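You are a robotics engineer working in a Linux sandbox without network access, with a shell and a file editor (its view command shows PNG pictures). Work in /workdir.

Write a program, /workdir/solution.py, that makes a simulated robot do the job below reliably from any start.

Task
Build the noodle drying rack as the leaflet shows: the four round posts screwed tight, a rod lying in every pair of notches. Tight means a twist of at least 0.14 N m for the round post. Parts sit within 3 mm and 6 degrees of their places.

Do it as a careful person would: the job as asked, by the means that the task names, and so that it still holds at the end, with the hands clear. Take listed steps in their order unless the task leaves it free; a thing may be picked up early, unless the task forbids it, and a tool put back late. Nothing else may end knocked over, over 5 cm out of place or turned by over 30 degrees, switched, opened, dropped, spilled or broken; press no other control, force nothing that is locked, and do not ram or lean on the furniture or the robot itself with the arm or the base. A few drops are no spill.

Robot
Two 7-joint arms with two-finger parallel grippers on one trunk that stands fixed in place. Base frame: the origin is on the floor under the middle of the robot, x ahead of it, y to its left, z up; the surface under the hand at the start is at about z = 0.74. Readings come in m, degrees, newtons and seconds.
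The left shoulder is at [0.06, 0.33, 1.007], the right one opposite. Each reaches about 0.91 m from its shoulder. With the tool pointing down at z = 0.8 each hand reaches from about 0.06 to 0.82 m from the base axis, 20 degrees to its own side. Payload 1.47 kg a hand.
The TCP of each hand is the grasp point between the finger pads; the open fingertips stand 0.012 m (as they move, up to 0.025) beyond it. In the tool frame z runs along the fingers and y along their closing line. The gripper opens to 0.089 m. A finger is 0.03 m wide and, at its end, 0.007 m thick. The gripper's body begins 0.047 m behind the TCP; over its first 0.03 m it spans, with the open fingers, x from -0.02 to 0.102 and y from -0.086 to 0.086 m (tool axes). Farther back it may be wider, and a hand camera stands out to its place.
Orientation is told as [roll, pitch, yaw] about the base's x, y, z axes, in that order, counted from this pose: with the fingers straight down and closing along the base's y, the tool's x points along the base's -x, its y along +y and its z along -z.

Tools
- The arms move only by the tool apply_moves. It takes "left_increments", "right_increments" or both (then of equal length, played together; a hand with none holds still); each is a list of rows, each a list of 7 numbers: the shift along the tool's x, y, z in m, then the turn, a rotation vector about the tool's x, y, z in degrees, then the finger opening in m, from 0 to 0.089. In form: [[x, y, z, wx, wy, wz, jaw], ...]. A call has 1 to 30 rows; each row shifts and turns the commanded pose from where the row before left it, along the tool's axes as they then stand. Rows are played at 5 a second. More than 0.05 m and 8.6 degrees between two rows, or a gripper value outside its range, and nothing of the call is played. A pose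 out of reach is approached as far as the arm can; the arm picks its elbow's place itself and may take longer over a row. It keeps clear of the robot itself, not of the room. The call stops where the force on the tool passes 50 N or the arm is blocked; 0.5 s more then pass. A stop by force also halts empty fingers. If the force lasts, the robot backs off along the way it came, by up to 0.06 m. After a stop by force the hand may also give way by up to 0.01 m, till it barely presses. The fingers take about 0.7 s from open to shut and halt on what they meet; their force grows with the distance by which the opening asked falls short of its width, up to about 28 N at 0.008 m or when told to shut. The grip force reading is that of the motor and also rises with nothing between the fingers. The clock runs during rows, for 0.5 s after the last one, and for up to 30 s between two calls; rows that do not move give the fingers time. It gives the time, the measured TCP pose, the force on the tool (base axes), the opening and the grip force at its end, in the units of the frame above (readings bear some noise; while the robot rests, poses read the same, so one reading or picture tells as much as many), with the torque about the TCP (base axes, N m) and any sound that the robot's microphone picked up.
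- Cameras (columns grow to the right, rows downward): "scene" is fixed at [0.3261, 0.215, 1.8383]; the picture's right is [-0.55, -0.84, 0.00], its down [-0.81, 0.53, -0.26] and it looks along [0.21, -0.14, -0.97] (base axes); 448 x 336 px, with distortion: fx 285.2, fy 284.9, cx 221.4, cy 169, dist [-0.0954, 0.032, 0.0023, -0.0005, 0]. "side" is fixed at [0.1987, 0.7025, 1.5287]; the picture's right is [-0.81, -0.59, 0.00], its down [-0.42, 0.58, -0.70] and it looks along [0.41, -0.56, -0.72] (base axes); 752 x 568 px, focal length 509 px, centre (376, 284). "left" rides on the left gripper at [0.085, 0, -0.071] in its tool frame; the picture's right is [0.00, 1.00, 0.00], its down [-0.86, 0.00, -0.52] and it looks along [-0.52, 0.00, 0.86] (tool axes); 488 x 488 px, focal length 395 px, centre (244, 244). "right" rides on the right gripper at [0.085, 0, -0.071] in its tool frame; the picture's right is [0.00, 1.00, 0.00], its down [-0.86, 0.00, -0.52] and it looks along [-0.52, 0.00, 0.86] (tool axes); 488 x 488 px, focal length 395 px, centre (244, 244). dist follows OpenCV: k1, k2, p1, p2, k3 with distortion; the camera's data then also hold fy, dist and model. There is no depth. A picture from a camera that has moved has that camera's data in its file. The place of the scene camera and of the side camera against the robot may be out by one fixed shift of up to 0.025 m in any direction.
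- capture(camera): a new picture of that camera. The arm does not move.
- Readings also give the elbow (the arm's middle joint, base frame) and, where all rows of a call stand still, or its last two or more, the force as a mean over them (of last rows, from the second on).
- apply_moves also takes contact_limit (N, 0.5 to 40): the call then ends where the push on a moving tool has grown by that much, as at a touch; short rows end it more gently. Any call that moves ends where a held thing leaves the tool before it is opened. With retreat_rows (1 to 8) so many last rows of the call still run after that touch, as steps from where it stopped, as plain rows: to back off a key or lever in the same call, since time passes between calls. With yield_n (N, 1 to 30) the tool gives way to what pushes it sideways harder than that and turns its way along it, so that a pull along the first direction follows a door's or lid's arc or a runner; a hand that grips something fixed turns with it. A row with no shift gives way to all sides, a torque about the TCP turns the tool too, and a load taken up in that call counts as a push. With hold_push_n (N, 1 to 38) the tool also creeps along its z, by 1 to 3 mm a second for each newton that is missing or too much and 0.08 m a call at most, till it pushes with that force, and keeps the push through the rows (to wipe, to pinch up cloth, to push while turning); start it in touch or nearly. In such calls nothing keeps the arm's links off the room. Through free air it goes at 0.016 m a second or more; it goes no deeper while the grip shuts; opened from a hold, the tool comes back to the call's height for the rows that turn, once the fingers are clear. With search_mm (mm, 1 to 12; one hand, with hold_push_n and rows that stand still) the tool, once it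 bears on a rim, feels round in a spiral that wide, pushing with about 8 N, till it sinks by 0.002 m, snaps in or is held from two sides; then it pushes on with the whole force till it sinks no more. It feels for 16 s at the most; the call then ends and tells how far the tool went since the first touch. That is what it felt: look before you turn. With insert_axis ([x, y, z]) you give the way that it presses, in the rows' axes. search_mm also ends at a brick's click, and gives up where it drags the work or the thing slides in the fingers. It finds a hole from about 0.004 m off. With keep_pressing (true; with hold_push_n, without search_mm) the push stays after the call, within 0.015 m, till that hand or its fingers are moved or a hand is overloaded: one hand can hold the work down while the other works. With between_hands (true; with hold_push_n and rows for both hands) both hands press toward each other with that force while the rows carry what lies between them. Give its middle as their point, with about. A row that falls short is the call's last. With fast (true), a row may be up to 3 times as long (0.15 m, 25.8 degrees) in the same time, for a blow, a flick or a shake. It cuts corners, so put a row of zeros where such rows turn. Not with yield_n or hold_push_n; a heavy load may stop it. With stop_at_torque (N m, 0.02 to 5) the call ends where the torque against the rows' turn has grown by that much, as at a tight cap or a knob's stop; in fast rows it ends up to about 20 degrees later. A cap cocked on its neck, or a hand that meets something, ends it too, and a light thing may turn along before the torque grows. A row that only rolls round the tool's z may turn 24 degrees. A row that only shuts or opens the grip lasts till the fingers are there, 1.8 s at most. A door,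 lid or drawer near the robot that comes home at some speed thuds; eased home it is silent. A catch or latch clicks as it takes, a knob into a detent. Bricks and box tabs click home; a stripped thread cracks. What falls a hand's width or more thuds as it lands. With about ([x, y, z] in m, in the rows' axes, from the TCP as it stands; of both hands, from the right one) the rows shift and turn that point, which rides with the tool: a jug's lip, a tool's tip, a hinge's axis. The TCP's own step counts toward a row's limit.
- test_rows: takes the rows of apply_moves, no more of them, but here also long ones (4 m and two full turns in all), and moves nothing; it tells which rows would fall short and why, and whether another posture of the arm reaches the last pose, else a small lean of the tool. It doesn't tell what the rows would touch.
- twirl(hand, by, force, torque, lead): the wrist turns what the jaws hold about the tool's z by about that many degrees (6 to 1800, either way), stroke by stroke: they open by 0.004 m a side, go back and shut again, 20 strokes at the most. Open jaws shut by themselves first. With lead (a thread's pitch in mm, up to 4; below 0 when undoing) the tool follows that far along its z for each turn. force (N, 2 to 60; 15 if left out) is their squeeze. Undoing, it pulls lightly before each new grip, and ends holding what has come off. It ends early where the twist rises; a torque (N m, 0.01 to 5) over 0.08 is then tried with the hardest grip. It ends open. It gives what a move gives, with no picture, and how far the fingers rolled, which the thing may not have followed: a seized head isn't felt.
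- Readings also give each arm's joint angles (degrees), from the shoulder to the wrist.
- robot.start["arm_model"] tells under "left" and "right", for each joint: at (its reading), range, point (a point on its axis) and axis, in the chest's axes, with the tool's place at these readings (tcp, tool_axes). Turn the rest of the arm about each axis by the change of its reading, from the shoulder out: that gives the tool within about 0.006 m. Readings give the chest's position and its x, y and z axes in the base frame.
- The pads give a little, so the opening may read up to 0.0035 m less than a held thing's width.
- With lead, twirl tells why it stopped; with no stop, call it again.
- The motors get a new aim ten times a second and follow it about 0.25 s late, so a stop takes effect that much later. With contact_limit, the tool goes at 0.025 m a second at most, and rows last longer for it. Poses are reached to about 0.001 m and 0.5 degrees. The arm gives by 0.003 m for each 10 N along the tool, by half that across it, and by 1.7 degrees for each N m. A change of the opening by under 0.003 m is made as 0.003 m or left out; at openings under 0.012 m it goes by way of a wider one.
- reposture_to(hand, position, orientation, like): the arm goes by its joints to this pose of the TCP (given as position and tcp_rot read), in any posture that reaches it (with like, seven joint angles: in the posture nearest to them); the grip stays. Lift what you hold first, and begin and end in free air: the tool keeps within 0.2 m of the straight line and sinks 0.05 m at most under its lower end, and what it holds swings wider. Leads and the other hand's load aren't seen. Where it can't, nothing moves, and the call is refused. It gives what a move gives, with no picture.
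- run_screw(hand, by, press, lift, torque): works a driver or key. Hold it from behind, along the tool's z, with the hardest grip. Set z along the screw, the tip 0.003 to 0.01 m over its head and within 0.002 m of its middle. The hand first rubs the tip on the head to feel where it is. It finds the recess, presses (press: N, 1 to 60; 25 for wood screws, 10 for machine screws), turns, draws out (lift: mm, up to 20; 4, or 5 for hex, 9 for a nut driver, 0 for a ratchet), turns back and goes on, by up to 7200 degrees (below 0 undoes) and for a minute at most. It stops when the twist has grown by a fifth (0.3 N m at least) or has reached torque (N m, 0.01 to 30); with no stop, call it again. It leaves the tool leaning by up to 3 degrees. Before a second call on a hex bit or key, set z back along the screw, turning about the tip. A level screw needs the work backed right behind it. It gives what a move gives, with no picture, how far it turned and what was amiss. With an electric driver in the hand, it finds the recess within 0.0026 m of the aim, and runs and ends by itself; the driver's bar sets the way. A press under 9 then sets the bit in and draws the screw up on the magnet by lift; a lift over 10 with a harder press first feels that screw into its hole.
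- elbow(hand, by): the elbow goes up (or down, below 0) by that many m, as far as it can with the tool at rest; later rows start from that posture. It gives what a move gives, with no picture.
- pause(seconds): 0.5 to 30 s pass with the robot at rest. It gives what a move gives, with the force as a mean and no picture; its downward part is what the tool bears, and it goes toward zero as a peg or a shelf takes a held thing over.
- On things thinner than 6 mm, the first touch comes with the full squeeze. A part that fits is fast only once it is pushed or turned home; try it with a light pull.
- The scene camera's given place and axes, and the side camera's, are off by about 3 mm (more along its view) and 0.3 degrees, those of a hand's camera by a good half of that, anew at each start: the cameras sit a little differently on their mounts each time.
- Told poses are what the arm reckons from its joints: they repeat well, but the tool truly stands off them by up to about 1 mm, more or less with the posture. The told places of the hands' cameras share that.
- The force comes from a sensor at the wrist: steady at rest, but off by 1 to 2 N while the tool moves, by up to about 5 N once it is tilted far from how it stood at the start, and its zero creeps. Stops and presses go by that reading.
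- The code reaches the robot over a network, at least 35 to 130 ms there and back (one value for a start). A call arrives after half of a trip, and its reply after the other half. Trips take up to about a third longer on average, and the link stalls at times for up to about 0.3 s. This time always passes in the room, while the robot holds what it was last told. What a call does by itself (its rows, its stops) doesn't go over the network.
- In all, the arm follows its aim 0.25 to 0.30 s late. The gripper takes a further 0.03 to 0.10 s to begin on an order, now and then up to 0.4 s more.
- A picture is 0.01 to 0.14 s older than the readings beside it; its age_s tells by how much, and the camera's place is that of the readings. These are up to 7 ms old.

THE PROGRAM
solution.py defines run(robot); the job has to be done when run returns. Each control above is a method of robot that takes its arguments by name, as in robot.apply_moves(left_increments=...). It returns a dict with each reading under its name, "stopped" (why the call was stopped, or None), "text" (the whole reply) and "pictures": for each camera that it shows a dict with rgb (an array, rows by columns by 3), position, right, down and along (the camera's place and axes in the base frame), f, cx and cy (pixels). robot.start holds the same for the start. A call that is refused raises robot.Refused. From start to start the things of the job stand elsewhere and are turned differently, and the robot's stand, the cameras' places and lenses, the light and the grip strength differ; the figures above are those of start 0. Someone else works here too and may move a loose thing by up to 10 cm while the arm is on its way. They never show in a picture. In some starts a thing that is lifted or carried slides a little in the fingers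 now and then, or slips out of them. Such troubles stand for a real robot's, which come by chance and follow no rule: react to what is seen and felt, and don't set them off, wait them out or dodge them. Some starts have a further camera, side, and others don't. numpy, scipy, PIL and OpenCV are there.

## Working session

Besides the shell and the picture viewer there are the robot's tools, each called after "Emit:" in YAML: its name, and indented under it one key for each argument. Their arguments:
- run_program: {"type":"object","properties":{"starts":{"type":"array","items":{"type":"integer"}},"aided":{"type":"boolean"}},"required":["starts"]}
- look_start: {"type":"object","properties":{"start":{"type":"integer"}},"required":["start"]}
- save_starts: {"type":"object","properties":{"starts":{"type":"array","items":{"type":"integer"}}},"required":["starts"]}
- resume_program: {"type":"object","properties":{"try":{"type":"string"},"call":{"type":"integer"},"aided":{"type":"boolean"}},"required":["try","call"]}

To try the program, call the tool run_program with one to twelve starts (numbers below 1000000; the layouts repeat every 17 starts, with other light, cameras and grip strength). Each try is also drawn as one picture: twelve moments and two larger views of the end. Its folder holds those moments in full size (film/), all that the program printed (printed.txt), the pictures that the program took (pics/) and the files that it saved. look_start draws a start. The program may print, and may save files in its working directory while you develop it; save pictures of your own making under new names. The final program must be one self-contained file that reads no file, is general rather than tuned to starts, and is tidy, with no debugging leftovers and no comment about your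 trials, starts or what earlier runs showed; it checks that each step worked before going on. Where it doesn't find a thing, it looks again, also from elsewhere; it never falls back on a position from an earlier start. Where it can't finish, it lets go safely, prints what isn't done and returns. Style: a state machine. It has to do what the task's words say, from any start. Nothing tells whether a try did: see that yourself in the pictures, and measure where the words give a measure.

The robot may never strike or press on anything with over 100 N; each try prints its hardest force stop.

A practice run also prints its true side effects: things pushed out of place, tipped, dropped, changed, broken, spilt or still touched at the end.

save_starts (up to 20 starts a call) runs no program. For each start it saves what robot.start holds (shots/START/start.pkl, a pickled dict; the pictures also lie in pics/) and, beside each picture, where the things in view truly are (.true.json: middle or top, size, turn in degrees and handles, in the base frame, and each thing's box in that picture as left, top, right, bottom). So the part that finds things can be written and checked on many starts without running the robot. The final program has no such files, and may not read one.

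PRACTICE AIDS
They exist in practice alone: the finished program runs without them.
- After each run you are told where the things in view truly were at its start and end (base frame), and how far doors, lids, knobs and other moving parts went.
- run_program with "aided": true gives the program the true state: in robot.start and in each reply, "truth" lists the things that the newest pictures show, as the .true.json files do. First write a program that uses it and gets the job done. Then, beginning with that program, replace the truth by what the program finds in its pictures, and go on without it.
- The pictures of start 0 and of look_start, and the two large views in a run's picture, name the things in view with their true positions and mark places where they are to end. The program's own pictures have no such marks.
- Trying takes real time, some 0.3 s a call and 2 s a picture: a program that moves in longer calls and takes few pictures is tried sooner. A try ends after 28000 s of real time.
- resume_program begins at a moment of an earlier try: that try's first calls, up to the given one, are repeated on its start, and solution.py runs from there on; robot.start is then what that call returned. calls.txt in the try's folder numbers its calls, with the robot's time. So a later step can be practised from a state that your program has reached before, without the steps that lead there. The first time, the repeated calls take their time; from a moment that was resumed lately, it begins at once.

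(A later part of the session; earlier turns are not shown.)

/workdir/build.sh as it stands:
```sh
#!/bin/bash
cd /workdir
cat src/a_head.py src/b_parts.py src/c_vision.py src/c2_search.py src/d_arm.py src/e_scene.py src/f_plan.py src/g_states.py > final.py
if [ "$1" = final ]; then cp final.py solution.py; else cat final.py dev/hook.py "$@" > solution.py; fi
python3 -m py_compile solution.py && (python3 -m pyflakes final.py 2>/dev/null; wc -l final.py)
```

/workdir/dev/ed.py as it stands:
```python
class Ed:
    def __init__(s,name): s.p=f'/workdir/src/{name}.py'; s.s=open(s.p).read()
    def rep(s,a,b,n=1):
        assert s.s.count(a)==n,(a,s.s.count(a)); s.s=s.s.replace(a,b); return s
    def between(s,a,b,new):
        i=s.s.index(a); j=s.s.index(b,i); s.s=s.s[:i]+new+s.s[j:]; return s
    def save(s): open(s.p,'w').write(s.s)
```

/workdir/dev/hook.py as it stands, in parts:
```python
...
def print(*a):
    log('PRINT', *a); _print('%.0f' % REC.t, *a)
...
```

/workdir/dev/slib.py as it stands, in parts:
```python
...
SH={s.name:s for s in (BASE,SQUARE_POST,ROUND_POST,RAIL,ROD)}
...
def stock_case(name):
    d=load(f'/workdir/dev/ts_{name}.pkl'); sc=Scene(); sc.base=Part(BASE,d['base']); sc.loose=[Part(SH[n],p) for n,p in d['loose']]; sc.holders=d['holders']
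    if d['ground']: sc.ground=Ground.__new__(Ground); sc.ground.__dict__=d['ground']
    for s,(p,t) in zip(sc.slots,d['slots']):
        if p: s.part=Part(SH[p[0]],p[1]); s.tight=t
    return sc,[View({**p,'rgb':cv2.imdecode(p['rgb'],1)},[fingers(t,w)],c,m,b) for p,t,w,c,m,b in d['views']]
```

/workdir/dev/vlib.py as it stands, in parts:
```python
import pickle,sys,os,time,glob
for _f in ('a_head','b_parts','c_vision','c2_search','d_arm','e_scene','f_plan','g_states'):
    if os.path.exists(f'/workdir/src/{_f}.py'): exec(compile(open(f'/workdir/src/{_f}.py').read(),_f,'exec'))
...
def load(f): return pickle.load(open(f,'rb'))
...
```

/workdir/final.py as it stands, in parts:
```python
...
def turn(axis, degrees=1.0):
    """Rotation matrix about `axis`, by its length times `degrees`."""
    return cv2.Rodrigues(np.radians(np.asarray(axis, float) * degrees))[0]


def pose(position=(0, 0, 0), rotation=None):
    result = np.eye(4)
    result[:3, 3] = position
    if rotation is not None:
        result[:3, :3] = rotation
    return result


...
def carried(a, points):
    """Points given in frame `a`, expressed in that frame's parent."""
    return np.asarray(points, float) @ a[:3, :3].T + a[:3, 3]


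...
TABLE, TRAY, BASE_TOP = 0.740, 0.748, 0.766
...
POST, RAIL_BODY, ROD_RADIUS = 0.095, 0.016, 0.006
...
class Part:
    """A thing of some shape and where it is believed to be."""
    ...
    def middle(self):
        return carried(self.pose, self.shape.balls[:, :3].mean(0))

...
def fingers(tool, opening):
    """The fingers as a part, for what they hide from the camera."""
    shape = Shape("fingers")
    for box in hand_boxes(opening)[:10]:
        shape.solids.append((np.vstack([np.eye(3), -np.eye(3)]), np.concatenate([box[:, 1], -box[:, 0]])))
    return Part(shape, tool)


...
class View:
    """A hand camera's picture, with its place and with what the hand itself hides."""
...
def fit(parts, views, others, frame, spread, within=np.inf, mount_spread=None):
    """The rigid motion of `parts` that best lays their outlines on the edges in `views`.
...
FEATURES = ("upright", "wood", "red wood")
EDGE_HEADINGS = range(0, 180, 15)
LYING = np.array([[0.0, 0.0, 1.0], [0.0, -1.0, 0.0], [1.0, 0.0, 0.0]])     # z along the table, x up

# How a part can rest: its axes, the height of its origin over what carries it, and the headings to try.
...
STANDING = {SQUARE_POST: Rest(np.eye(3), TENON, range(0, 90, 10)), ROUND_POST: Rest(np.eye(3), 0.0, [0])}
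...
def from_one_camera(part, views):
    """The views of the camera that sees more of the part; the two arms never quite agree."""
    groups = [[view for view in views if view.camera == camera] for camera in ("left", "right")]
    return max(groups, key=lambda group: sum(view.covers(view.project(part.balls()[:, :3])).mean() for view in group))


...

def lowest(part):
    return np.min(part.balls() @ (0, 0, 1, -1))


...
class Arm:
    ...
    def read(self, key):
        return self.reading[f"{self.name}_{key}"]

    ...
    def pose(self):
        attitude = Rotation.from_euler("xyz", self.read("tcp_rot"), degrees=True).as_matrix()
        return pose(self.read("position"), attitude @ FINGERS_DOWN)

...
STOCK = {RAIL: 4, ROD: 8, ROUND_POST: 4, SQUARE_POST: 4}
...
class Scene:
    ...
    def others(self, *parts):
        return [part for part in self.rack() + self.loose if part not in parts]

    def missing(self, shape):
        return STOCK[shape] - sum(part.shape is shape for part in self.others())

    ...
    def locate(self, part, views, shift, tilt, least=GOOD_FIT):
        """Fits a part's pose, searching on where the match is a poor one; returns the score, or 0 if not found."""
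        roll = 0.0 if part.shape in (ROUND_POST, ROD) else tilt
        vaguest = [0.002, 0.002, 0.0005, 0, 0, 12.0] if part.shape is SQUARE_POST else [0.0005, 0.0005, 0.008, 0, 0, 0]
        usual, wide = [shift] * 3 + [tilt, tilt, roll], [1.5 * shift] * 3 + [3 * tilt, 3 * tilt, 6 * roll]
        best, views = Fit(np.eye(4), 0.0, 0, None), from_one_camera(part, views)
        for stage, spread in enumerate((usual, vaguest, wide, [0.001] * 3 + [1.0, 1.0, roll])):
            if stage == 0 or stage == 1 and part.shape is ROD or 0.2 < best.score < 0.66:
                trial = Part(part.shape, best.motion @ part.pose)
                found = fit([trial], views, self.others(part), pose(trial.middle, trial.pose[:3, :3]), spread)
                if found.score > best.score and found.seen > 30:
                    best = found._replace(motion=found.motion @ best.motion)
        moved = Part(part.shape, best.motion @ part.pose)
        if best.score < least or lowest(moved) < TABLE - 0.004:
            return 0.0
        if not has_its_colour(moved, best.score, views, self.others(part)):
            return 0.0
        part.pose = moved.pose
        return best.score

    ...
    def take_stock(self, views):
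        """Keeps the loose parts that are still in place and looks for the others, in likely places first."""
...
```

View /workdir/v/a.png

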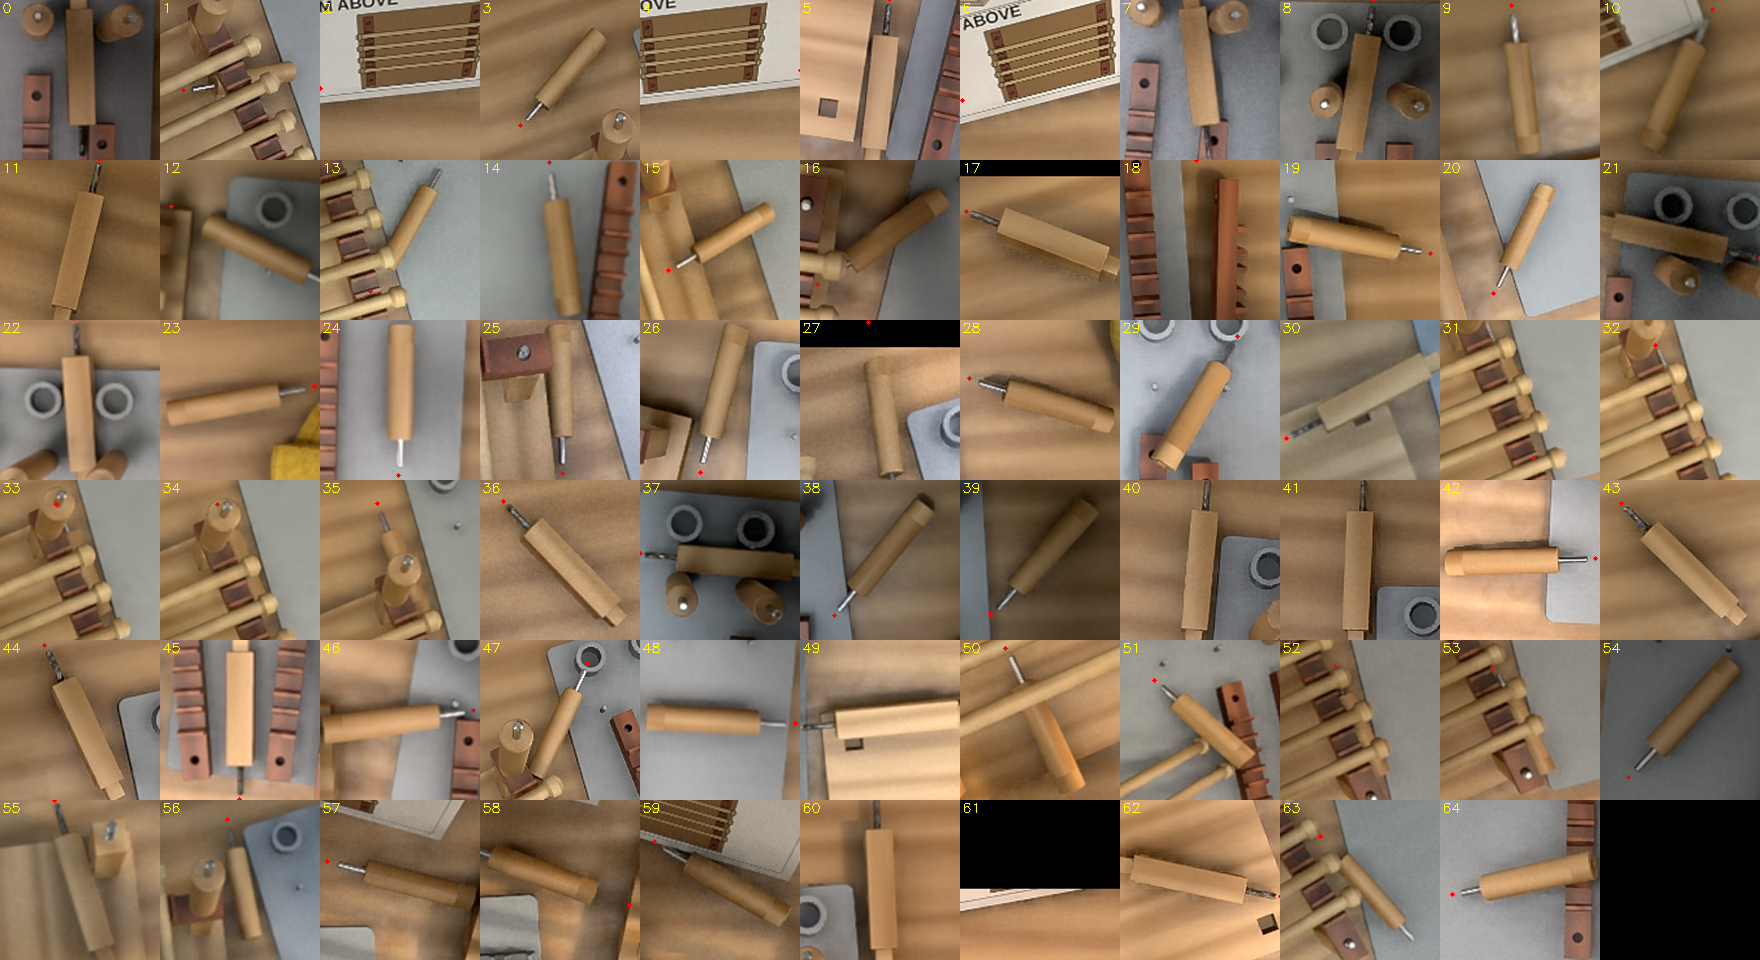

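```bash
cd /workdir; cat > /tmp/e2.py <<'EOF'
exec(open('/workdir/dev/ed.py').read())
Ed('c2_search').rep('''def lowest(part):''','''def right_way_round(post, views, others):
    """The fallen post, turned end for end if its pin shows at the other end; None if it shows at neither."""
    def pin_match(end):
        pin = pose(carried(end.pose, (0, 0, POST + 0.014)))
        found = fit([end], views, others, pin, [0.0007] * 3 + [0.0] * 3, within=0.0125)
        return found.score if found.seen else HIDDEN_PIN

    ends = [post, Part(post.shape, post.pose @ pose(POST * Z, turn(X, 180)))]
    scores = [pin_match(end) for end in ends]
    return ends[np.argmax(scores)] if max(scores) > NO_PIN else None


def lowest(part):''').rep('''EDGE_HEADINGS = range(0, 180, 15)
''','''EDGE_HEADINGS = range(0, 180, 15)
NO_PIN, HIDDEN_PIN = 0.14, 0.25     # a score under which there is no pin, and one that tells neither way
''').save()
Ed('e_scene').rep('''        if best.score < least or lowest(moved) < TABLE - 0.004:
            return 0.0
''','''        if best.score >= least and part.shape in STANDING and moved.pose[2, 2] < 0.9:
            moved = right_way_round(moved, views, self.others(part))
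        if best.score < least or not moved or lowest(moved) < TABLE - 0.004:
            return 0.0
''').save()
EOF
python3 /tmp/e2.py; cat > dev/flip_test2.py <<'EOF'
exec(open('/workdir/dev/slib.py').read())
for i,(name,sn,P,vs) in enumerate(load('/workdir/dev/flip.pkl')):
    views=[View({**p,'rgb':cv2.imdecode(p['png'],1)},[fingers(t,w)],c,np.eye(4),np.ones(3)) for p,t,w,c in vs]
    part=Part(SH[sn],P); views=from_one_camera(part,views)
    f=fit([part],views,[],pose(part.middle,P[:3,:3]),[.002,.002,.002,1,1,0]); part.pose=f.motion@P
    r=right_way_round(part,views,[])
    if r is not part: print(i,name,'none' if r is None else 'flip')
EOF
python3 dev/flip_test2.py
```

```text
6 023_start4_937 none
12 025_start122_393 flip
13 025_start122_445 flip
27 026_start9_462 flip
58 039_start149_772 flip
63 042_start164_474 flip
```

```bash
cd /workdir; ./build.sh; awk 'length>120' final.py; python3 -m pyflakes final.py 2>&1 | head; ls dev/ts_* | grep -E "025_start122|026_start9_462|039_start149_772|024_start12_217|026_start6_223|026_start9" | tr '\n' ' '; cat > /tmp/t1.py <<'EOF'
exec(open('/workdir/dev/slib.py').read())
for name in sys.argv[1:]:
    sc,views=stock_case(name); n0=list(sc.loose); t=time.time(); sc.take_stock(views)
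    print(name,'%.0fs'%(time.time()-t),{s.name:sc.missing(s) for s in STOCK if sc.missing(s)},[(p.shape.name,p.middle.round(3).tolist(),p.pose[:3,2].round(2).tolist()) for p in sc.loose if p not in n0],flush=True)
EOF
python3 /tmp/t1.py 024_start12_217 024_start12_590 024_start3_473 & python3 /tmp/t1.py 023_start0_725 023_start0_1064 023_start10_201; wait
```

```text
2345 final.py
python3.13: No module named pyflakes
dev/ts_024_start12_217.pkl 024_start12_217 32s {} [('square post', [0.703, -0.326, 0.766], [0.97, -0.16, -0.17])]
024_start12_590 29s {} [('round post', [0.703, 0.04, 0.752], [1.0, -0.09, 0.01])]
024_start3_473 30s {} [('round post', [0.781, 0.085, 0.752], [0.79, -0.61, 0.01])]
023_start0_725 166s {} [('round post', [0.486, -0.095, 0.78], [0.14, 0.92, 0.36])]
023_start0_1064 132s {'rod': 1, 'round post': 1} [('round post', [0.644, -0.059, 0.753], [-0.48, 0.88, -0.02])]
023_start10_201 26s {} [('square post', [0.555, -0.132, 0.753], [0.99, 0.12, 0.01])]
```

Emit:
run_program:
  starts: [165,166,167,168,169,170,171,172,173,174,175,176]

```text
start 165: the program ran to its end; ended at 1900 s after 968 calls; force stops 0; side effects: none; picture: runs/043_start165/film.png
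truly, at the start (base frame, m): noodle rack base middle [0.63, -0.016, 0.753], turned -96.0 degrees; square post middle [0.743, -0.24, 0.817], turned -90.0 degrees; square post middle [0.743, -0.3, 0.817], turned -90.0 degrees; square post middle [0.743, -0.36, 0.817], turned -90.0 degrees; square post middle [0.743, -0.42, 0.817], turned -90.0 degrees; notched rail middle [0.548, -0.24, 0.76], turned -90.0 degrees; notched rail middle [0.548, -0.3, 0.76], turned -90.0 degrees; notched rail middle [0.548, -0.36, 0.76], turned -90.0 degrees; notched rail middle [0.548, -0.42, 0.76], turned -90.0 degrees; drying rod middle [0.621, 0.425, 0.762], turned -1.0 degrees; drying rod middle [0.621, 0.393, 0.762], turned -1.0 degrees; drying rod middle [0.621, 0.361, 0.762], turned -1.0 degrees; drying rod middle [0.62, 0.329, 0.762], turned -1.0 degrees; drying rod middle [0.62, 0.297, 0.762], turned -1.0 degrees; drying rod middle [0.619, 0.265, 0.762], turned -1.0 degrees; drying rod middle [0.619, 0.233, 0.762], turned -1.0 degrees
truly, at the end (base frame, m): noodle rack base middle [0.63, -0.016, 0.753], turned -96.0 degrees; square post middle [0.727, 0.1, 0.82], turned -99.0 degrees; square post middle [0.558, 0.117, 0.82], turned -9.0 degrees; square post middle [0.701, -0.149, 0.82], turned -99.0 degrees; square post middle [0.533, -0.132, 0.82], turned -99.0 degrees; notched rail middle [0.644, 0.108, 0.873], turned -96.0 degrees; notched rail middle [0.618, -0.141, 0.873], turned -96.0 degrees; notched rail middle [0.644, 0.109, 0.984], turned -96.0 degrees; notched rail middle [0.618, -0.14, 0.984], turned -96.0 degrees; drying rod middle [0.581, -0.011, 0.994], turned -96.0 degrees; drying rod middle [0.614, -0.014, 0.994], turned -96.0 degrees; drying rod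 middle [0.648, -0.017, 0.994], turned -96.0 degrees; drying rod middle [0.681, -0.02, 0.994], turned -96.0 degrees; drying rod middle [0.581, -0.01, 0.883], turned -96.0 degrees; drying rod middle [0.614, -0.015, 0.883], turned -96.0 degrees; drying rod middle [0.648, -0.018, 0.883], turned -96.0 degrees
269 stopped while trying to bring it over its place and look at both: stopped in row 1 (right hand): the held thing left the tool; the commanded pose is now the measured one
270 a rail slipped out of the fingers
924 stopped while trying to bring it over its place and look at both: stopped in row 5 (right hand): the held thing left the tool; the commanded pose is now the measured one
925 a round post slipped out of the fingers
1900 the rack is built
sim 1900s real 1670s cpu 121s calls 968 surveys 3 halts 2 shifts 0 twists [0.05, 0.24, 0.27, 0.23, 0.21]

start 166: the program ran to its end; ended at 1946 s after 922 calls; force stops 0; side effects: none; picture: runs/043_start166/film.png
truly, at the start (base frame, m): noodle rack base middle [0.519, 0.071, 0.753], turned -91.0 degrees; square post middle [0.643, -0.14, 0.817], turned -90.0 degrees; square post middle [0.643, -0.2, 0.817], turned -90.0 degrees; square post middle [0.643, -0.26, 0.817], turned -90.0 degrees; square post middle [0.643, -0.32, 0.817], turned -90.0 degrees; notched rail middle [0.448, -0.14, 0.76], turned -90.0 degrees; notched rail middle [0.448, -0.2, 0.76], turned -90.0 degrees; notched rail middle [0.448, -0.26, 0.76], turned -90.0 degrees; notched rail middle [0.448, -0.32, 0.76], turned -90.0 degrees; drying rod middle [0.497, 0.527, 0.762], turned -1.0 degrees; drying rod middle [0.497, 0.495, 0.762], turned -1.0 degrees; drying rod middle [0.497, 0.463, 0.762], turned -1.0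 degrees; drying rod middle [0.497, 0.431, 0.762], turned -1.0 degrees; drying rod middle [0.496, 0.399, 0.762], turned -1.0 degrees; drying rod middle [0.496, 0.367, 0.762], turned -1.0 degrees; drying rod middle [0.496, 0.335, 0.762], turned -1.0 degrees
truly, at the end (base frame, m): noodle rack base middle [0.519, 0.071, 0.753], turned -91.0 degrees; square post middle [0.605, 0.195, 0.82], turned -94.0 degrees; square post middle [0.435, 0.197, 0.82], turned 176.0 degrees; square post middle [0.602, -0.055, 0.82], turned -94.0 degrees; square post middle [0.432, -0.053, 0.82], turned -94.0 degrees; notched rail middle [0.521, 0.195, 0.873], turned -91.0 degrees; notched rail middle [0.518, -0.054, 0.873], turned -90.0 degrees; notched rail middle [0.521, 0.196, 0.984], turned -91.0 degrees; notched rail middle [0.518, -0.054, 0.984], turned -90.0 degrees; drying rod middle [0.469, 0.071, 0.994], turned -91.0 degrees; drying rod middle [0.503, 0.07, 0.994], turned -91.0 degrees; drying rod middle [0.537, 0.07, 0.994], turned -91.0 degrees; drying rod middle [0.571, 0.069, 0.994], turned -90.0 degrees; drying rod middle [0.47, 0.073, 0.883], turned -91.0 degrees; drying rod middle [0.503, 0.071, 0.883], turned -91.0 degrees; drying rod middle [0.537, 0.072, 0.883], turned -91.0 degrees
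212 stopped while trying to bring it over its place and look at both: stopped in row 13 (right hand): the held thing left the tool; the commanded pose is now the measured one
213 a square post slipped out of the fingers
1627 stopped while trying to bring it over its place and look at both: stopped in row 10 (left hand): the held thing left the tool; the commanded pose is now the measured one
1628 a rod slipped out of the fingers
1725 stopped while trying to bring it over its place and look at both: stopped in row 5 (left hand): the held thing left the tool; the commanded pose is now the measured one
1726 a rod slipped out of the fingers
1946 the rack is built
sim 1946s real 1727s cpu 166s calls 922 surveys 4 halts 3 shifts 0 twists [0.24, 0.21, 0.2, 0.21]

start 167: the program ran to its end; ended at 1977 s after 971 calls; force stops 0; side effects: none; picture: runs/043_start167/film.png
truly, at the start (base frame, m): noodle rack base middle [0.699, 0.039, 0.753], turned -81.0 degrees; square post middle [0.793, -0.19, 0.817], turned -90.0 degrees; square post middle [0.793, -0.25, 0.817], turned -90.0 degrees; square post middle [0.793, -0.31, 0.817], turned -90.0 degrees; square post middle [0.793, -0.37, 0.817], turned -90.0 degrees; notched rail middle [0.598, -0.19, 0.76], turned -90.0 degrees; notched rail middle [0.598, -0.25, 0.76], turned -90.0 degrees; notched rail middle [0.598, -0.31, 0.76], turned -90.0 degrees; notched rail middle [0.558, -0.365, 0.76], turned 90.0 degrees; drying rod middle [0.637, 0.476, 0.762], turned 3.0 degrees; drying rod middle [0.638, 0.444, 0.762], turned 3.0 degrees; drying rod middle [0.64, 0.412, 0.762], turned 3.0 degrees; drying rod middle [0.641, 0.381, 0.762], turned 3.0 degrees; drying rod middle [0.643, 0.349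, 0.762], turned 3.0 degrees; drying rod middle [0.644, 0.317, 0.762], turned 3.0 degrees; drying rod middle [0.646, 0.285, 0.762], turned 3.0 degrees
truly, at the end (base frame, m): noodle rack base middle [0.653, 0.034, 0.753], turned -81.0 degrees; square post middle [0.717, 0.17, 0.82], turned -84.0 degrees; square post middle [0.549, 0.144, 0.82], turned -84.0 degrees; square post middle [0.756, -0.076, 0.82], turned -84.0 degrees; square post middle [0.588, -0.103, 0.82], turned -84.0 degrees; notched rail middle [0.633, 0.157, 0.984], turned -81.0 degrees; notched rail middle [0.673, -0.09, 0.984], turned -81.0 degrees; notched rail middle [0.633, 0.158, 0.873], turned -81.0 degrees; notched rail middle [0.673, -0.09, 0.873], turned 99.0 degrees; drying rod middle [0.603, 0.026, 0.994], turned -81.0 degrees; drying rod middle [0.637, 0.031, 0.994], turned -81.0 degrees; drying rod middle [0.669, 0.036, 0.994], turned -81.0 degrees; drying rod middle [0.703, 0.041, 0.994], turned -81.0 degrees; drying rod middle [0.603, 0.027, 0.883], turned -81.0 degrees; drying rod middle [0.637, 0.031, 0.883], turned -81.0 degrees; drying rod middle [0.67, 0.037, 0.883], turned -81.0 degrees
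350 stopped while trying to take the part: the fingers met something on the way down
1977 the rack is built
sim 1977s real 1724s cpu 125s calls 971 surveys 3 halts 1 shifts 1 twists [0.23, 0.2, 0.22, 0.21]

start 168: the program ran to its end; ended at 1959 s after 991 calls; force stops 0; side effects: none; picture: runs/043_start168/film.png
truly, at the start (base frame, m): noodle rack base middle [0.635, -0.01, 0.753], turned -90.0 degrees; square post middle [0.743, -0.24, 0.817], turned -90.0 degrees; square post middle [0.743, -0.3, 0.817], turned -90.0 degrees; square post middle [0.743, -0.36, 0.817], turned -90.0 degrees; square post middle [0.743, -0.42, 0.817], turned -90.0 degrees; notched rail middle [0.52, -0.242, 0.76], turned -78.0 degrees; notched rail middle [0.548, -0.3, 0.76], turned -90.0 degrees; notched rail middle [0.548, -0.36, 0.76], turned -90.0 degrees; notched rail middle [0.505, -0.405, 0.76], turned -95.0 degrees; drying rod middle [0.605, 0.422, 0.762], turned 0.0 degrees; drying rod middle [0.605, 0.39, 0.762], turned 0.0 degrees; drying rod middle [0.605, 0.358, 0.762], turned 0.0 degrees; drying rod middle [0.605, 0.326, 0.762], turned 0.0 degrees; drying rod middle [0.605, 0.294, 0.762], turned 0.0 degrees; drying rod middle [0.605, 0.262, 0.762], turned 0.0 degrees; drying rod middle [0.605, 0.23, 0.762], turned 0.0 degrees
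truly, at the end (base frame, m): noodle rack base middle [0.635, -0.01, 0.753], turned -90.0 degrees; square post middle [0.719, 0.115, 0.82], turned -92.0 degrees; square post middle [0.72, -0.135, 0.82], turned -93.0 degrees; square post middle [0.55, 0.115, 0.82], turned -93.0 degrees; square post middle [0.55, -0.135, 0.82], turned -93.0 degrees; notched rail middle [0.635, 0.116, 0.873], turned -90.0 degrees; notched rail middle [0.636, -0.135, 0.873], turned -89.0 degrees; notched rail middle [0.636, 0.115, 0.984], turned -90.0 degrees; notched rail middle [0.636, -0.136, 0.984], turned -90.0 degrees; drying rod middle [0.584, -0.009, 0.994], turned -90.0 degrees; drying rod middle [0.618, -0.009, 0.994], turned -90.0 degrees; drying rod middle [0.652, -0.01, 0.994], turned -90.0 degrees; drying rod middle [0.686, -0.009, 0.994], turned -90.0 degrees; drying rod middle [0.585, -0.011, 0.883], turned -90.0 degrees; drying rod middle [0.619, -0.01, 0.883], turned -90.0 degrees; drying rod middle [0.653, -0.01, 0.883], turned -90.0 degrees
386 stopped while trying to sweep the part away from a ledge: the fingers met something on the way down
564 a rod is not where it was seen
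1959 the rack is built
sim 1959s real 1878s cpu 202s calls 991 surveys 3 halts 1 shifts 0 twists [0.01, 0.02, 0.18, 0.22, 0.27, 0.23]

start 169: the program ran to its end; ended at 1954 s after 1055 calls; force stops 0; side effects: none; picture: runs/043_start169/film.png
truly, at the start (base frame, m): noodle rack base middle [0.671, -0.069, 0.753], turned -163.0 degrees; square post middle [0.793, -0.29, 0.817], turned -90.0 degrees; square post middle [0.793, -0.35, 0.817], turned -90.0 degrees; square post middle [0.793, -0.41, 0.817], turned -90.0 degrees; square post middle [0.793, -0.47, 0.817], turned -90.0 degrees; notched rail middle [0.598, -0.29, 0.76], turned -90.0 degrees; notched rail middle [0.555, -0.339, 0.76], turned 88.0 degrees; notched rail middle [0.598, -0.41, 0.76], turned -90.0 degrees; notched rail middle [0.589, -0.49, 0.76], turned 95.0 degrees; drying rod middle [0.646, 0.375, 0.762], turned 3.0 degrees; drying rod middle [0.648, 0.343, 0.762], turned 3.0 degrees; drying rod middle [0.649, 0.312, 0.762], turned 3.0 degrees; drying rod middle [0.651, 0.28, 0.762], turned 3.0 degrees; drying rod middle [0.653, 0.248, 0.762], turned 3.0 degrees; drying rod middle [0.654, 0.216, 0.762], turned 3.0 degrees; drying rod middle [0.656, 0.184, 0.762], turned 3.0 degrees
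truly, at the end (base frame, m): noodle rack base middle [0.617, -0.07, 0.753], turned 160.0 degrees; square post middle [0.763, -0.032, 0.82], turned -112.0 degrees; square post middle [0.706, -0.192, 0.82], turned -111.0 degrees; square post middle [0.527, 0.051, 0.82], turned -22.0 degrees; square post middle [0.471, -0.109, 0.82], turned -22.0 degrees; notched rail middle [0.735, -0.111, 0.873], turned -19.0 degrees; notched rail middle [0.499, -0.028, 0.873], turned 161.0 degrees; notched rail middle [0.735, -0.111, 0.984], turned -20.0 degrees; notched rail middle [0.499, -0.028, 0.984], turned 161.0 degrees; drying rod middle [0.633, -0.021, 0.994], turned -20.0 degrees; drying rod middle [0.621, -0.052, 0.994], turned -19.0 degrees; drying rod middle [0.61, -0.085, 0.994], turned -20.0 degrees; drying rod middle [0.599, -0.116, 0.994], turned -20.0 degrees; drying rod middle [0.634, -0.022, 0.883], turned -19.0 degrees; drying rod middle [0.622, -0.053, 0.883], turned -19.0 degrees; drying rod middle [0.61, -0.085, 0.883], turned -19.0 degrees
1412 step 6, rail at [0.125, 0.0, 0.206] on the base: it does not go in
1954 the rack is built
sim 1954s real 1740s cpu 137s calls 1055 surveys 1 halts 0 shifts 4 twists [0.24, 0.2, 0.21, 0.25]

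start 170: the program ran to its end; ended at 1884 s after 916 calls; force stops 0; side effects: none; picture: runs/043_start170/film.png
truly, at the start (base frame, m): noodle rack base middle [0.558, 0.048, 0.753], turned -99.0 degrees; square post middle [0.643, -0.19, 0.817], turned -90.0 degrees; square post middle [0.643, -0.25, 0.817], turned -90.0 degrees; square post middle [0.643, -0.31, 0.817], turned -90.0 degrees; square post middle [0.643, -0.37, 0.817], turned -90.0 degrees; notched rail middle [0.448, -0.19, 0.76], turned -90.0 degrees; notched rail middle [0.448, -0.25, 0.76], turned -90.0 degrees; notched rail middle [0.448, -0.31, 0.76], turned -90.0 degrees; notched rail middle [0.448, -0.37, 0.76], turned -90.0 degrees; drying rod middle [0.505, 0.472, 0.762], turned 0.0 degrees; drying rod middle [0.505, 0.44, 0.762], turned 0.0 degrees; drying rod middle [0.505, 0.408, 0.762], turned 0.0 degrees; drying rod middle [0.505, 0.376, 0.762], turned 0.0 degrees; drying rod middle [0.505, 0.344, 0.762], turned 0.0 degrees; drying rod middle [0.505, 0.312, 0.762], turned 0.0 degrees; drying rod middle [0.505, 0.28, 0.762], turned 0.0 degrees
truly, at the end (base frame, m): noodle rack base middle [0.558, 0.048, 0.753], turned -99.0 degrees; square post middle [0.661, 0.158, 0.82], turned -12.0 degrees; square post middle [0.493, 0.184, 0.82], turned -12.0 degrees; square post middle [0.623, -0.089, 0.82], turned -101.0 degrees; square post middle [0.456, -0.063, 0.82], turned -102.0 degrees; notched rail middle [0.578, 0.171, 0.873], turned -98.0 degrees; notched rail middle [0.54, -0.077, 0.873], turned -99.0 degrees; notched rail middle [0.578, 0.171, 0.984], turned -99.0 degrees; notched rail middle [0.54, -0.077, 0.984], turned -98.0 degrees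; drying rod middle [0.509, 0.055, 0.994], turned -99.0 degrees; drying rod middle [0.543, 0.05, 0.994], turned -99.0 degrees; drying rod middle [0.577, 0.046, 0.994], turned -99.0 degrees; drying rod middle [0.61, 0.04, 0.994], turned -99.0 degrees; drying rod middle [0.51, 0.055, 0.883], turned -99.0 degrees; drying rod middle [0.542, 0.05, 0.883], turned -99.0 degrees; drying rod middle [0.609, 0.04, 0.883], turned -99.0 degrees
217 step 2, square post at [-0.125, -0.085, 0.0] on the base: it does not go in
243 step 2, square post at [-0.125, -0.085, 0.0] on the base: it does not go in
368 a rail is not where it was seen
442 stopped while trying to bring it over its place and look at both: stopped in row 5 (left hand): the held thing left the tool; the commanded pose is now the measured one
443 a rail slipped out of the fingers
1567 stopped while trying to bring it over its place and look at both: stopped in row 8 (right hand): the held thing left the tool; the commanded pose is now the measured one
1568 a rail slipped out of the fingers
1884 the rack is built
sim 1884s real 1656s cpu 129s calls 916 surveys 4 halts 2 shifts 0 twists [0.21, 0.24, 0.22, 0.21]

start 171: the program ran to its end; ended at 2254 s after 1164 calls; force stops 0; side effects: none; picture: runs/043_start171/film.png
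truly, at the start (base frame, m): noodle rack base middle [0.656, -0.035, 0.753], turned 164.0 degrees; square post middle [0.793, -0.29, 0.817], turned -90.0 degrees; square post middle [0.793, -0.35, 0.817], turned -90.0 degrees; square post middle [0.793, -0.41, 0.817], turned -90.0 degrees; square post middle [0.793, -0.47, 0.817], turned -90.0 degrees; notched rail middle [0.598, -0.29, 0.76], turned -90.0 degrees; notched rail middle [0.584, -0.374, 0.76], turned 79.0 degrees; notched rail middle [0.563, -0.541, 0.751], turned 85.0 degrees; notched rail middle [0.598, -0.47, 0.76], turned -90.0 degrees; drying rod middle [0.663, 0.375, 0.762], turned 0.0 degrees; drying rod middle [0.663, 0.343, 0.762], turned 0.0 degrees; drying rod middle [0.663, 0.311, 0.762], turned 0.0 degrees; drying rod middle [0.663, 0.279, 0.762], turned 0.0 degrees; drying rod middle [0.663, 0.247, 0.762], turned 0.0 degrees; drying rod middle [0.663, 0.215, 0.762], turned 0.0 degrees; drying rod middle [0.663, 0.183, 0.762], turned 0.0 degrees
truly, at the end (base frame, m): noodle rack base middle [0.651, -0.055, 0.753], turned 157.0 degrees; square post middle [0.8, -0.026, 0.821], turned -26.0 degrees; square post middle [0.733, -0.182, 0.821], turned -116.0 degrees; square post middle [0.569, 0.072, 0.82], turned -26.0 degrees; square post middle [0.503, -0.084, 0.82], turned -26.0 degrees; notched rail middle [0.537, -0.005, 0.873], turned -23.0 degrees; notched rail middle [0.767, -0.104, 0.984], turned 157.0 degrees; notched rail middle [0.767, -0.103, 0.873], turned 158.0 degrees; notched rail middle [0.537, -0.006, 0.984], turned -23.0 degrees; drying rod middle [0.671, -0.007, 0.994], turned -23.0 degrees; drying rod middle [0.658, -0.038, 0.994], turned -23.0 degrees; drying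 rod middle [0.646, -0.07, 0.994], turned -23.0 degrees; drying rod middle [0.632, -0.102, 0.994], turned -23.0 degrees; drying rod middle [0.672, -0.007, 0.883], turned -23.0 degrees; drying rod middle [0.659, -0.038, 0.883], turned -23.0 degrees; drying rod middle [0.645, -0.069, 0.883], turned -23.0 degrees
247 step 2, square post at [-0.125, 0.085, 0.0] on the base: it does not go in
256 step 2, square post at [-0.125, 0.085, 0.0] on the base: it does not go in
332 stopped while trying to lay it on a bare spot instead: stopped in row 5 (right hand): the held thing left the tool; the commanded pose is now the measured one
333 a rail slipped out of the fingers
406 stopped while trying to lay it on a bare spot instead: stopped in row 8 (right hand): the held thing left the tool; the commanded pose is now the measured one
407 a rail slipped out of the fingers
707 stopped while trying to bring it over its place and look at both: stopped in row 15 (left hand): the held thing left the tool; the commanded pose is now the measured one
708 a rod slipped out of the fingers
1496 stopped while trying to bring it over its place and look at both: stopped in row 21 (right hand): the held thing left the tool; the commanded pose is now the measured one
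1497 a round post slipped out of the fingers
1957 stopped while trying to take the part: stopped in row 3 (right hand): the held thing left the tool; the commanded pose is now the measured one
1958 a rail slipped out of the fingers
2254 the rack is built
sim 2254s real 1986s cpu 219s calls 1164 surveys 6 halts 5 shifts 1 twists [0.18, 0.19, 0.24, 0.26]

start 172: the program ran to its end; ended at 1653 s after 775 calls; force stops 0; side effects: none; picture: runs/043_start172/film.png
truly, at the start (base frame, m): noodle rack base middle [0.672, -0.064, 0.753], turned -165.0 degrees; square post middle [0.793, -0.29, 0.817], turned -90.0 degrees; square post middle [0.793, -0.35, 0.817], turned -90.0 degrees; square post middle [0.793, -0.41, 0.817], turned -90.0 degrees; square post middle [0.793, -0.47, 0.817], turned -90.0 degrees; notched rail middle [0.601, -0.271, 0.76], turned 83.0 degrees; notched rail middle [0.598, -0.35, 0.76], turned -90.0 degrees; notched rail middle [0.598, -0.41, 0.76], turned -90.0 degrees; notched rail middle [0.583, -0.497, 0.76], turned 69.0 degrees; drying rod middle [0.672, 0.372, 0.762], turned 1.0 degrees; drying rod middle [0.672, 0.34, 0.762], turned 1.0 degrees; drying rod middle [0.673, 0.308, 0.762], turned 1.0 degrees; drying rod middle [0.673, 0.276, 0.762], turned 1.0 degrees; drying rod middle [0.674, 0.244, 0.762], turned 1.0 degrees; drying rod middle [0.674, 0.212, 0.762], turned 1.0 degrees; drying rod middle [0.674, 0.18, 0.762], turned 1.0 degrees
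truly, at the end (base frame, m): noodle rack base middle [0.604, -0.079, 0.753], turned 165.0 degrees; square post middle [0.747, -0.029, 0.82], turned -108.0 degrees; square post middle [0.704, -0.193, 0.82], turned -108.0 degrees; square post middle [0.505, 0.034, 0.82], turned -17.0 degrees; square post middle [0.462, -0.13, 0.82], turned -108.0 degrees; notched rail middle [0.725, -0.11, 0.873], turned 166.0 degrees; notched rail middle [0.483, -0.047, 0.873], turned -14.0 degrees; notched rail middle [0.483, -0.048, 0.984], turned -14.0 degrees; notched rail middle [0.725, -0.112, 0.984], turned 165.0 degrees; drying rod middle [0.618, -0.031, 0.994], turned -15.0 degrees; drying rod middle [0.609, -0.063, 0.994], turned -15.0 degrees; drying rod middle [0.6, -0.096, 0.994], turned -15.0 degrees; drying rod middle [0.592, -0.129, 0.994], turned -15.0 degrees; drying rod middle [0.617, -0.03, 0.883], turned -15.0 degrees; drying rod middle [0.609, -0.062, 0.883], turned -15.0 degrees; drying rod middle [0.601, -0.095, 0.883], turned -15.0 degrees
1653 the rack is built
sim 1653s real 1478s cpu 92s calls 775 surveys 1 halts 0 shifts 3 twists [0.24, 0.23, 0.24, 0.25]

start 173: the program ran to its end; ended at 1817 s after 931 calls; force stops 0; side effects: none; picture: runs/043_start173/film.png
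truly, at the start (base frame, m): noodle rack base middle [0.578, -0.02, 0.753], turned -91.0 degrees; square post middle [0.693, -0.24, 0.817], turned -90.0 degrees; square post middle [0.693, -0.3, 0.817], turned -90.0 degrees; square post middle [0.693, -0.36, 0.817], turned -90.0 degrees; square post middle [0.693, -0.42, 0.817], turned -90.0 degrees; notched rail middle [0.514, -0.211, 0.76], turned -93.0 degrees; notched rail middle [0.479, -0.307, 0.76], turned 85.0 degrees; notched rail middle [0.498, -0.36, 0.76], turned -90.0 degrees; notched rail middle [0.498, -0.42, 0.76], turned -90.0 degrees; drying rod middle [0.558, 0.423, 0.762], turned -1.0 degrees; drying rod middle [0.557, 0.391, 0.762], turned -1.0 degrees; drying rod middle [0.557, 0.359, 0.762], turned -1.0 degrees; drying rod middle [0.556, 0.327, 0.762], turned -1.0 degrees; drying rod middle [0.556, 0.295, 0.762], turned -1.0 degrees; drying rod middle [0.555, 0.263, 0.762], turned -1.0 degrees; drying rod middle [0.555, 0.231, 0.762], turned -1.0 degrees
truly, at the end (base frame, m): noodle rack base middle [0.578, -0.02, 0.753], turned -91.0 degrees; square post middle [0.665, 0.104, 0.82], turned -94.0 degrees; square post middle [0.661, -0.146, 0.82], turned -94.0 degrees; square post middle [0.495, 0.106, 0.82], turned -3.0 degrees; square post middle [0.492, -0.144, 0.821], turned -93.0 degrees; notched rail middle [0.577, -0.146, 0.984], turned -91.0 degrees; notched rail middle [0.581, 0.104, 0.873], turned 89.0 degrees; notched rail middle [0.577, -0.147, 0.873], turned -91.0 degrees; notched rail middle [0.581, 0.104, 0.984], turned -91.0 degrees; drying rod middle [0.529, -0.019, 0.994], turned -91.0 degrees; drying rod middle [0.563, -0.019, 0.994], turned -91.0 degrees; drying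 rod middle [0.596, -0.02, 0.994], turned -91.0 degrees; drying rod middle [0.629, -0.02, 0.994], turned -91.0 degrees; drying rod middle [0.529, -0.019, 0.883], turned -91.0 degrees; drying rod middle [0.562, -0.02, 0.883], turned -91.0 degrees; drying rod middle [0.596, -0.02, 0.883], turned -91.0 degrees
1682 step 7, rod at [0.0, 0.051, 0.228] on the base: not seated
1817 the rack is built
sim 1817s real 1662s cpu 100s calls 931 surveys 1 halts 0 shifts 0 twists [0.25, 0.22, 0.22, 0.22]

start 174: the program ran to its end; ended at 1706 s after 843 calls; force stops 0; side effects: none; picture: runs/043_start174/film.png
truly, at the start (base frame, m): noodle rack base middle [0.517, 0.093, 0.753], turned 11.0 degrees; square post middle [0.643, -0.14, 0.817], turned -90.0 degrees; square post middle [0.643, -0.2, 0.817], turned -90.0 degrees; square post middle [0.643, -0.26, 0.817], turned -90.0 degrees; square post middle [0.643, -0.32, 0.817], turned -90.0 degrees; notched rail middle [0.448, -0.14, 0.76], turned -90.0 degrees; notched rail middle [0.448, -0.2, 0.76], turned -90.0 degrees; notched rail middle [0.448, -0.26, 0.76], turned -90.0 degrees; notched rail middle [0.42, -0.337, 0.76], turned -78.0 degrees; drying rod middle [0.516, 0.524, 0.762], turned -2.0 degrees; drying rod middle [0.515, 0.492, 0.762], turned -2.0 degrees; drying rod middle [0.514, 0.46, 0.762], turned -2.0 degrees; drying rod middle [0.513, 0.428, 0.762], turned -2.0 degrees; drying rod middle [0.511, 0.396, 0.762], turned -2.0 degrees; drying rod middle [0.51, 0.364, 0.762], turned -2.0 degrees; drying rod middle [0.509, 0.332, 0.762], turned -2.0 degrees
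truly, at the end (base frame, m): noodle rack base middle [0.572, 0.063, 0.753], turned -13.0 degrees; square post middle [0.713, 0.118, 0.82], turned -105.0 degrees; square post middle [0.675, -0.048, 0.82], turned -106.0 degrees; square post middle [0.469, 0.173, 0.82], turned -16.0 degrees; square post middle [0.432, 0.007, 0.82], turned -16.0 degrees; notched rail middle [0.694, 0.036, 0.873], turned -13.0 degrees; notched rail middle [0.451, 0.091, 0.873], turned -13.0 degrees; notched rail middle [0.694, 0.035, 0.984], turned -13.0 degrees; notched rail middle [0.45, 0.09, 0.984], turned -12.0 degrees; drying rod middle [0.584, 0.112, 0.994], turned -13.0 degrees; drying rod middle [0.578, 0.079, 0.994], turned -13.0 degrees; drying rod middle [0.569, 0.046, 0.994], turned -12.0 degrees; drying rod middle [0.562, 0.012, 0.994], turned -13.0 degrees; drying rod middle [0.583, 0.113, 0.883], turned -13.0 degrees; drying rod middle [0.576, 0.079, 0.883], turned -13.0 degrees; drying rod middle [0.569, 0.047, 0.883], turned -13.0 degrees
1706 the rack is built
sim 1706s real 1562s cpu 98s calls 843 surveys 1 halts 0 shifts 3 twists [0.25, 0.2, 0.24, 0.19]

start 175: the program ran to its end; ended at 1579 s after 751 calls; force stops 0; side effects: none; picture: runs/043_start175/film.png
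truly, at the start (base frame, m): noodle rack base middle [0.547, -0.049, 0.753], turned -95.0 degrees; square post middle [0.693, -0.29, 0.817], turned -90.0 degrees; square post middle [0.693, -0.35, 0.817], turned -90.0 degrees; square post middle [0.693, -0.41, 0.817], turned -90.0 degrees; square post middle [0.693, -0.47, 0.817], turned -90.0 degrees; notched rail middle [0.528, -0.252, 0.76], turned -89.0 degrees; notched rail middle [0.475, -0.351, 0.76], turned 103.0 degrees; notched rail middle [0.498, -0.41, 0.76], turned -90.0 degrees; notched rail middle [0.569, -0.544, 0.751], turned 92.0 degrees; drying rod middle [0.592, 0.411, 0.749], turned -1.0 degrees; drying rod middle [0.555, 0.34, 0.762], turned 0.0 degrees; drying rod middle [0.555, 0.308, 0.762], turned 0.0 degrees; drying rod middle [0.555, 0.276, 0.762], turned 0.0 degrees; drying rod middle [0.555, 0.244, 0.762], turned 0.0 degrees; drying rod middle [0.555, 0.212, 0.762], turned 0.0 degrees; drying rod middle [0.555, 0.18, 0.762], turned 0.0 degrees
truly, at the end (base frame, m): noodle rack base middle [0.548, -0.049, 0.753], turned -95.0 degrees; square post middle [0.643, 0.068, 0.82], turned -98.0 degrees; square post middle [0.474, 0.082, 0.82], turned -7.0 degrees; square post middle [0.622, -0.181, 0.82], turned -98.0 degrees; square post middle [0.452, -0.167, 0.82], turned -98.0 degrees; notched rail middle [0.538, -0.174, 0.873], turned -95.0 degrees; notched rail middle [0.559, 0.076, 0.984], turned 85.0 degrees; notched rail middle [0.538, -0.173, 0.984], turned -95.0 degrees; notched rail middle [0.559, 0.075, 0.873], turned 86.0 degrees; drying rod middle [0.599, -0.054, 0.883], turned -95.0 degrees; drying rod middle [0.498, -0.044, 0.994], turned -95.0 degrees; drying rod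 middle [0.532, -0.047, 0.994], turned -95.0 degrees; drying rod middle [0.565, -0.051, 0.994], turned -95.0 degrees; drying rod middle [0.599, -0.053, 0.994], turned -95.0 degrees; drying rod middle [0.498, -0.045, 0.883], turned -95.0 degrees; drying rod middle [0.566, -0.05, 0.883], turned -95.0 degrees
1579 the rack is built
sim 1579s real 1537s cpu 111s calls 751 surveys 1 halts 0 shifts 0 twists [0.24, 0.2, 0.22, 0.2]

start 176: the program ran to its end; ended at 1713 s after 836 calls; force stops 0; side effects: none; picture: runs/043_start176/film.png
truly, at the start (base frame, m): noodle rack base middle [0.594, 0.092, 0.753], turned -85.0 degrees; square post middle [0.693, -0.14, 0.817], turned -90.0 degrees; square post middle [0.693, -0.2, 0.817], turned -90.0 degrees; square post middle [0.693, -0.26, 0.817], turned -90.0 degrees; square post middle [0.693, -0.32, 0.817], turned -90.0 degrees; notched rail middle [0.49, -0.116, 0.76], turned -78.0 degrees; notched rail middle [0.498, -0.2, 0.76], turned -90.0 degrees; notched rail middle [0.486, -0.242, 0.76], turned 91.0 degrees; notched rail middle [0.498, -0.32, 0.76], turned -90.0 degrees; drying rod middle [0.576, 0.523, 0.762], turned 1.0 degrees; drying rod middle [0.576, 0.491, 0.762], turned 1.0 degrees; drying rod middle [0.577, 0.459, 0.762], turned 1.0 degrees; drying rod middle [0.577, 0.427, 0.762], turned 1.0 degrees; drying rod middle [0.578, 0.395, 0.762], turned 1.0 degrees; drying rod middle [0.578, 0.363, 0.762], turned 1.0 degrees; drying rod middle [0.579, 0.331, 0.762], turned 1.0 degrees
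truly, at the end (base frame, m): noodle rack base middle [0.594, 0.092, 0.753], turned -85.0 degrees; square post middle [0.668, 0.224, 0.82], turned -88.0 degrees; square post middle [0.69, -0.025, 0.82], turned -88.0 degrees; square post middle [0.498, 0.209, 0.82], turned 2.0 degrees; square post middle [0.521, -0.04, 0.82], turned -88.0 degrees; notched rail middle [0.584, 0.216, 0.873], turned -85.0 degrees; notched rail middle [0.583, 0.216, 0.984], turned -85.0 degrees; notched rail middle [0.605, -0.033, 0.984], turned 95.0 degrees; notched rail middle [0.606, -0.033, 0.873], turned -84.0 degrees; drying rod middle [0.543, 0.088, 0.994], turned -85.0 degrees; drying rod middle [0.576, 0.091, 0.994], turned -85.0 degrees; drying rod middle [0.611, 0.095, 0.994], turned -85.0 degrees; drying rod middle [0.645, 0.098, 0.994], turned -85.0 degrees; drying rod middle [0.545, 0.088, 0.883], turned -85.0 degrees; drying rod middle [0.578, 0.09, 0.883], turned -85.0 degrees; drying rod middle [0.611, 0.093, 0.883], turned -85.0 degrees
1713 the rack is built
sim 1713s real 1533s cpu 96s calls 836 surveys 1 halts 0 shifts 0 twists [0.22, 0.23, 0.23, 0.23]
```

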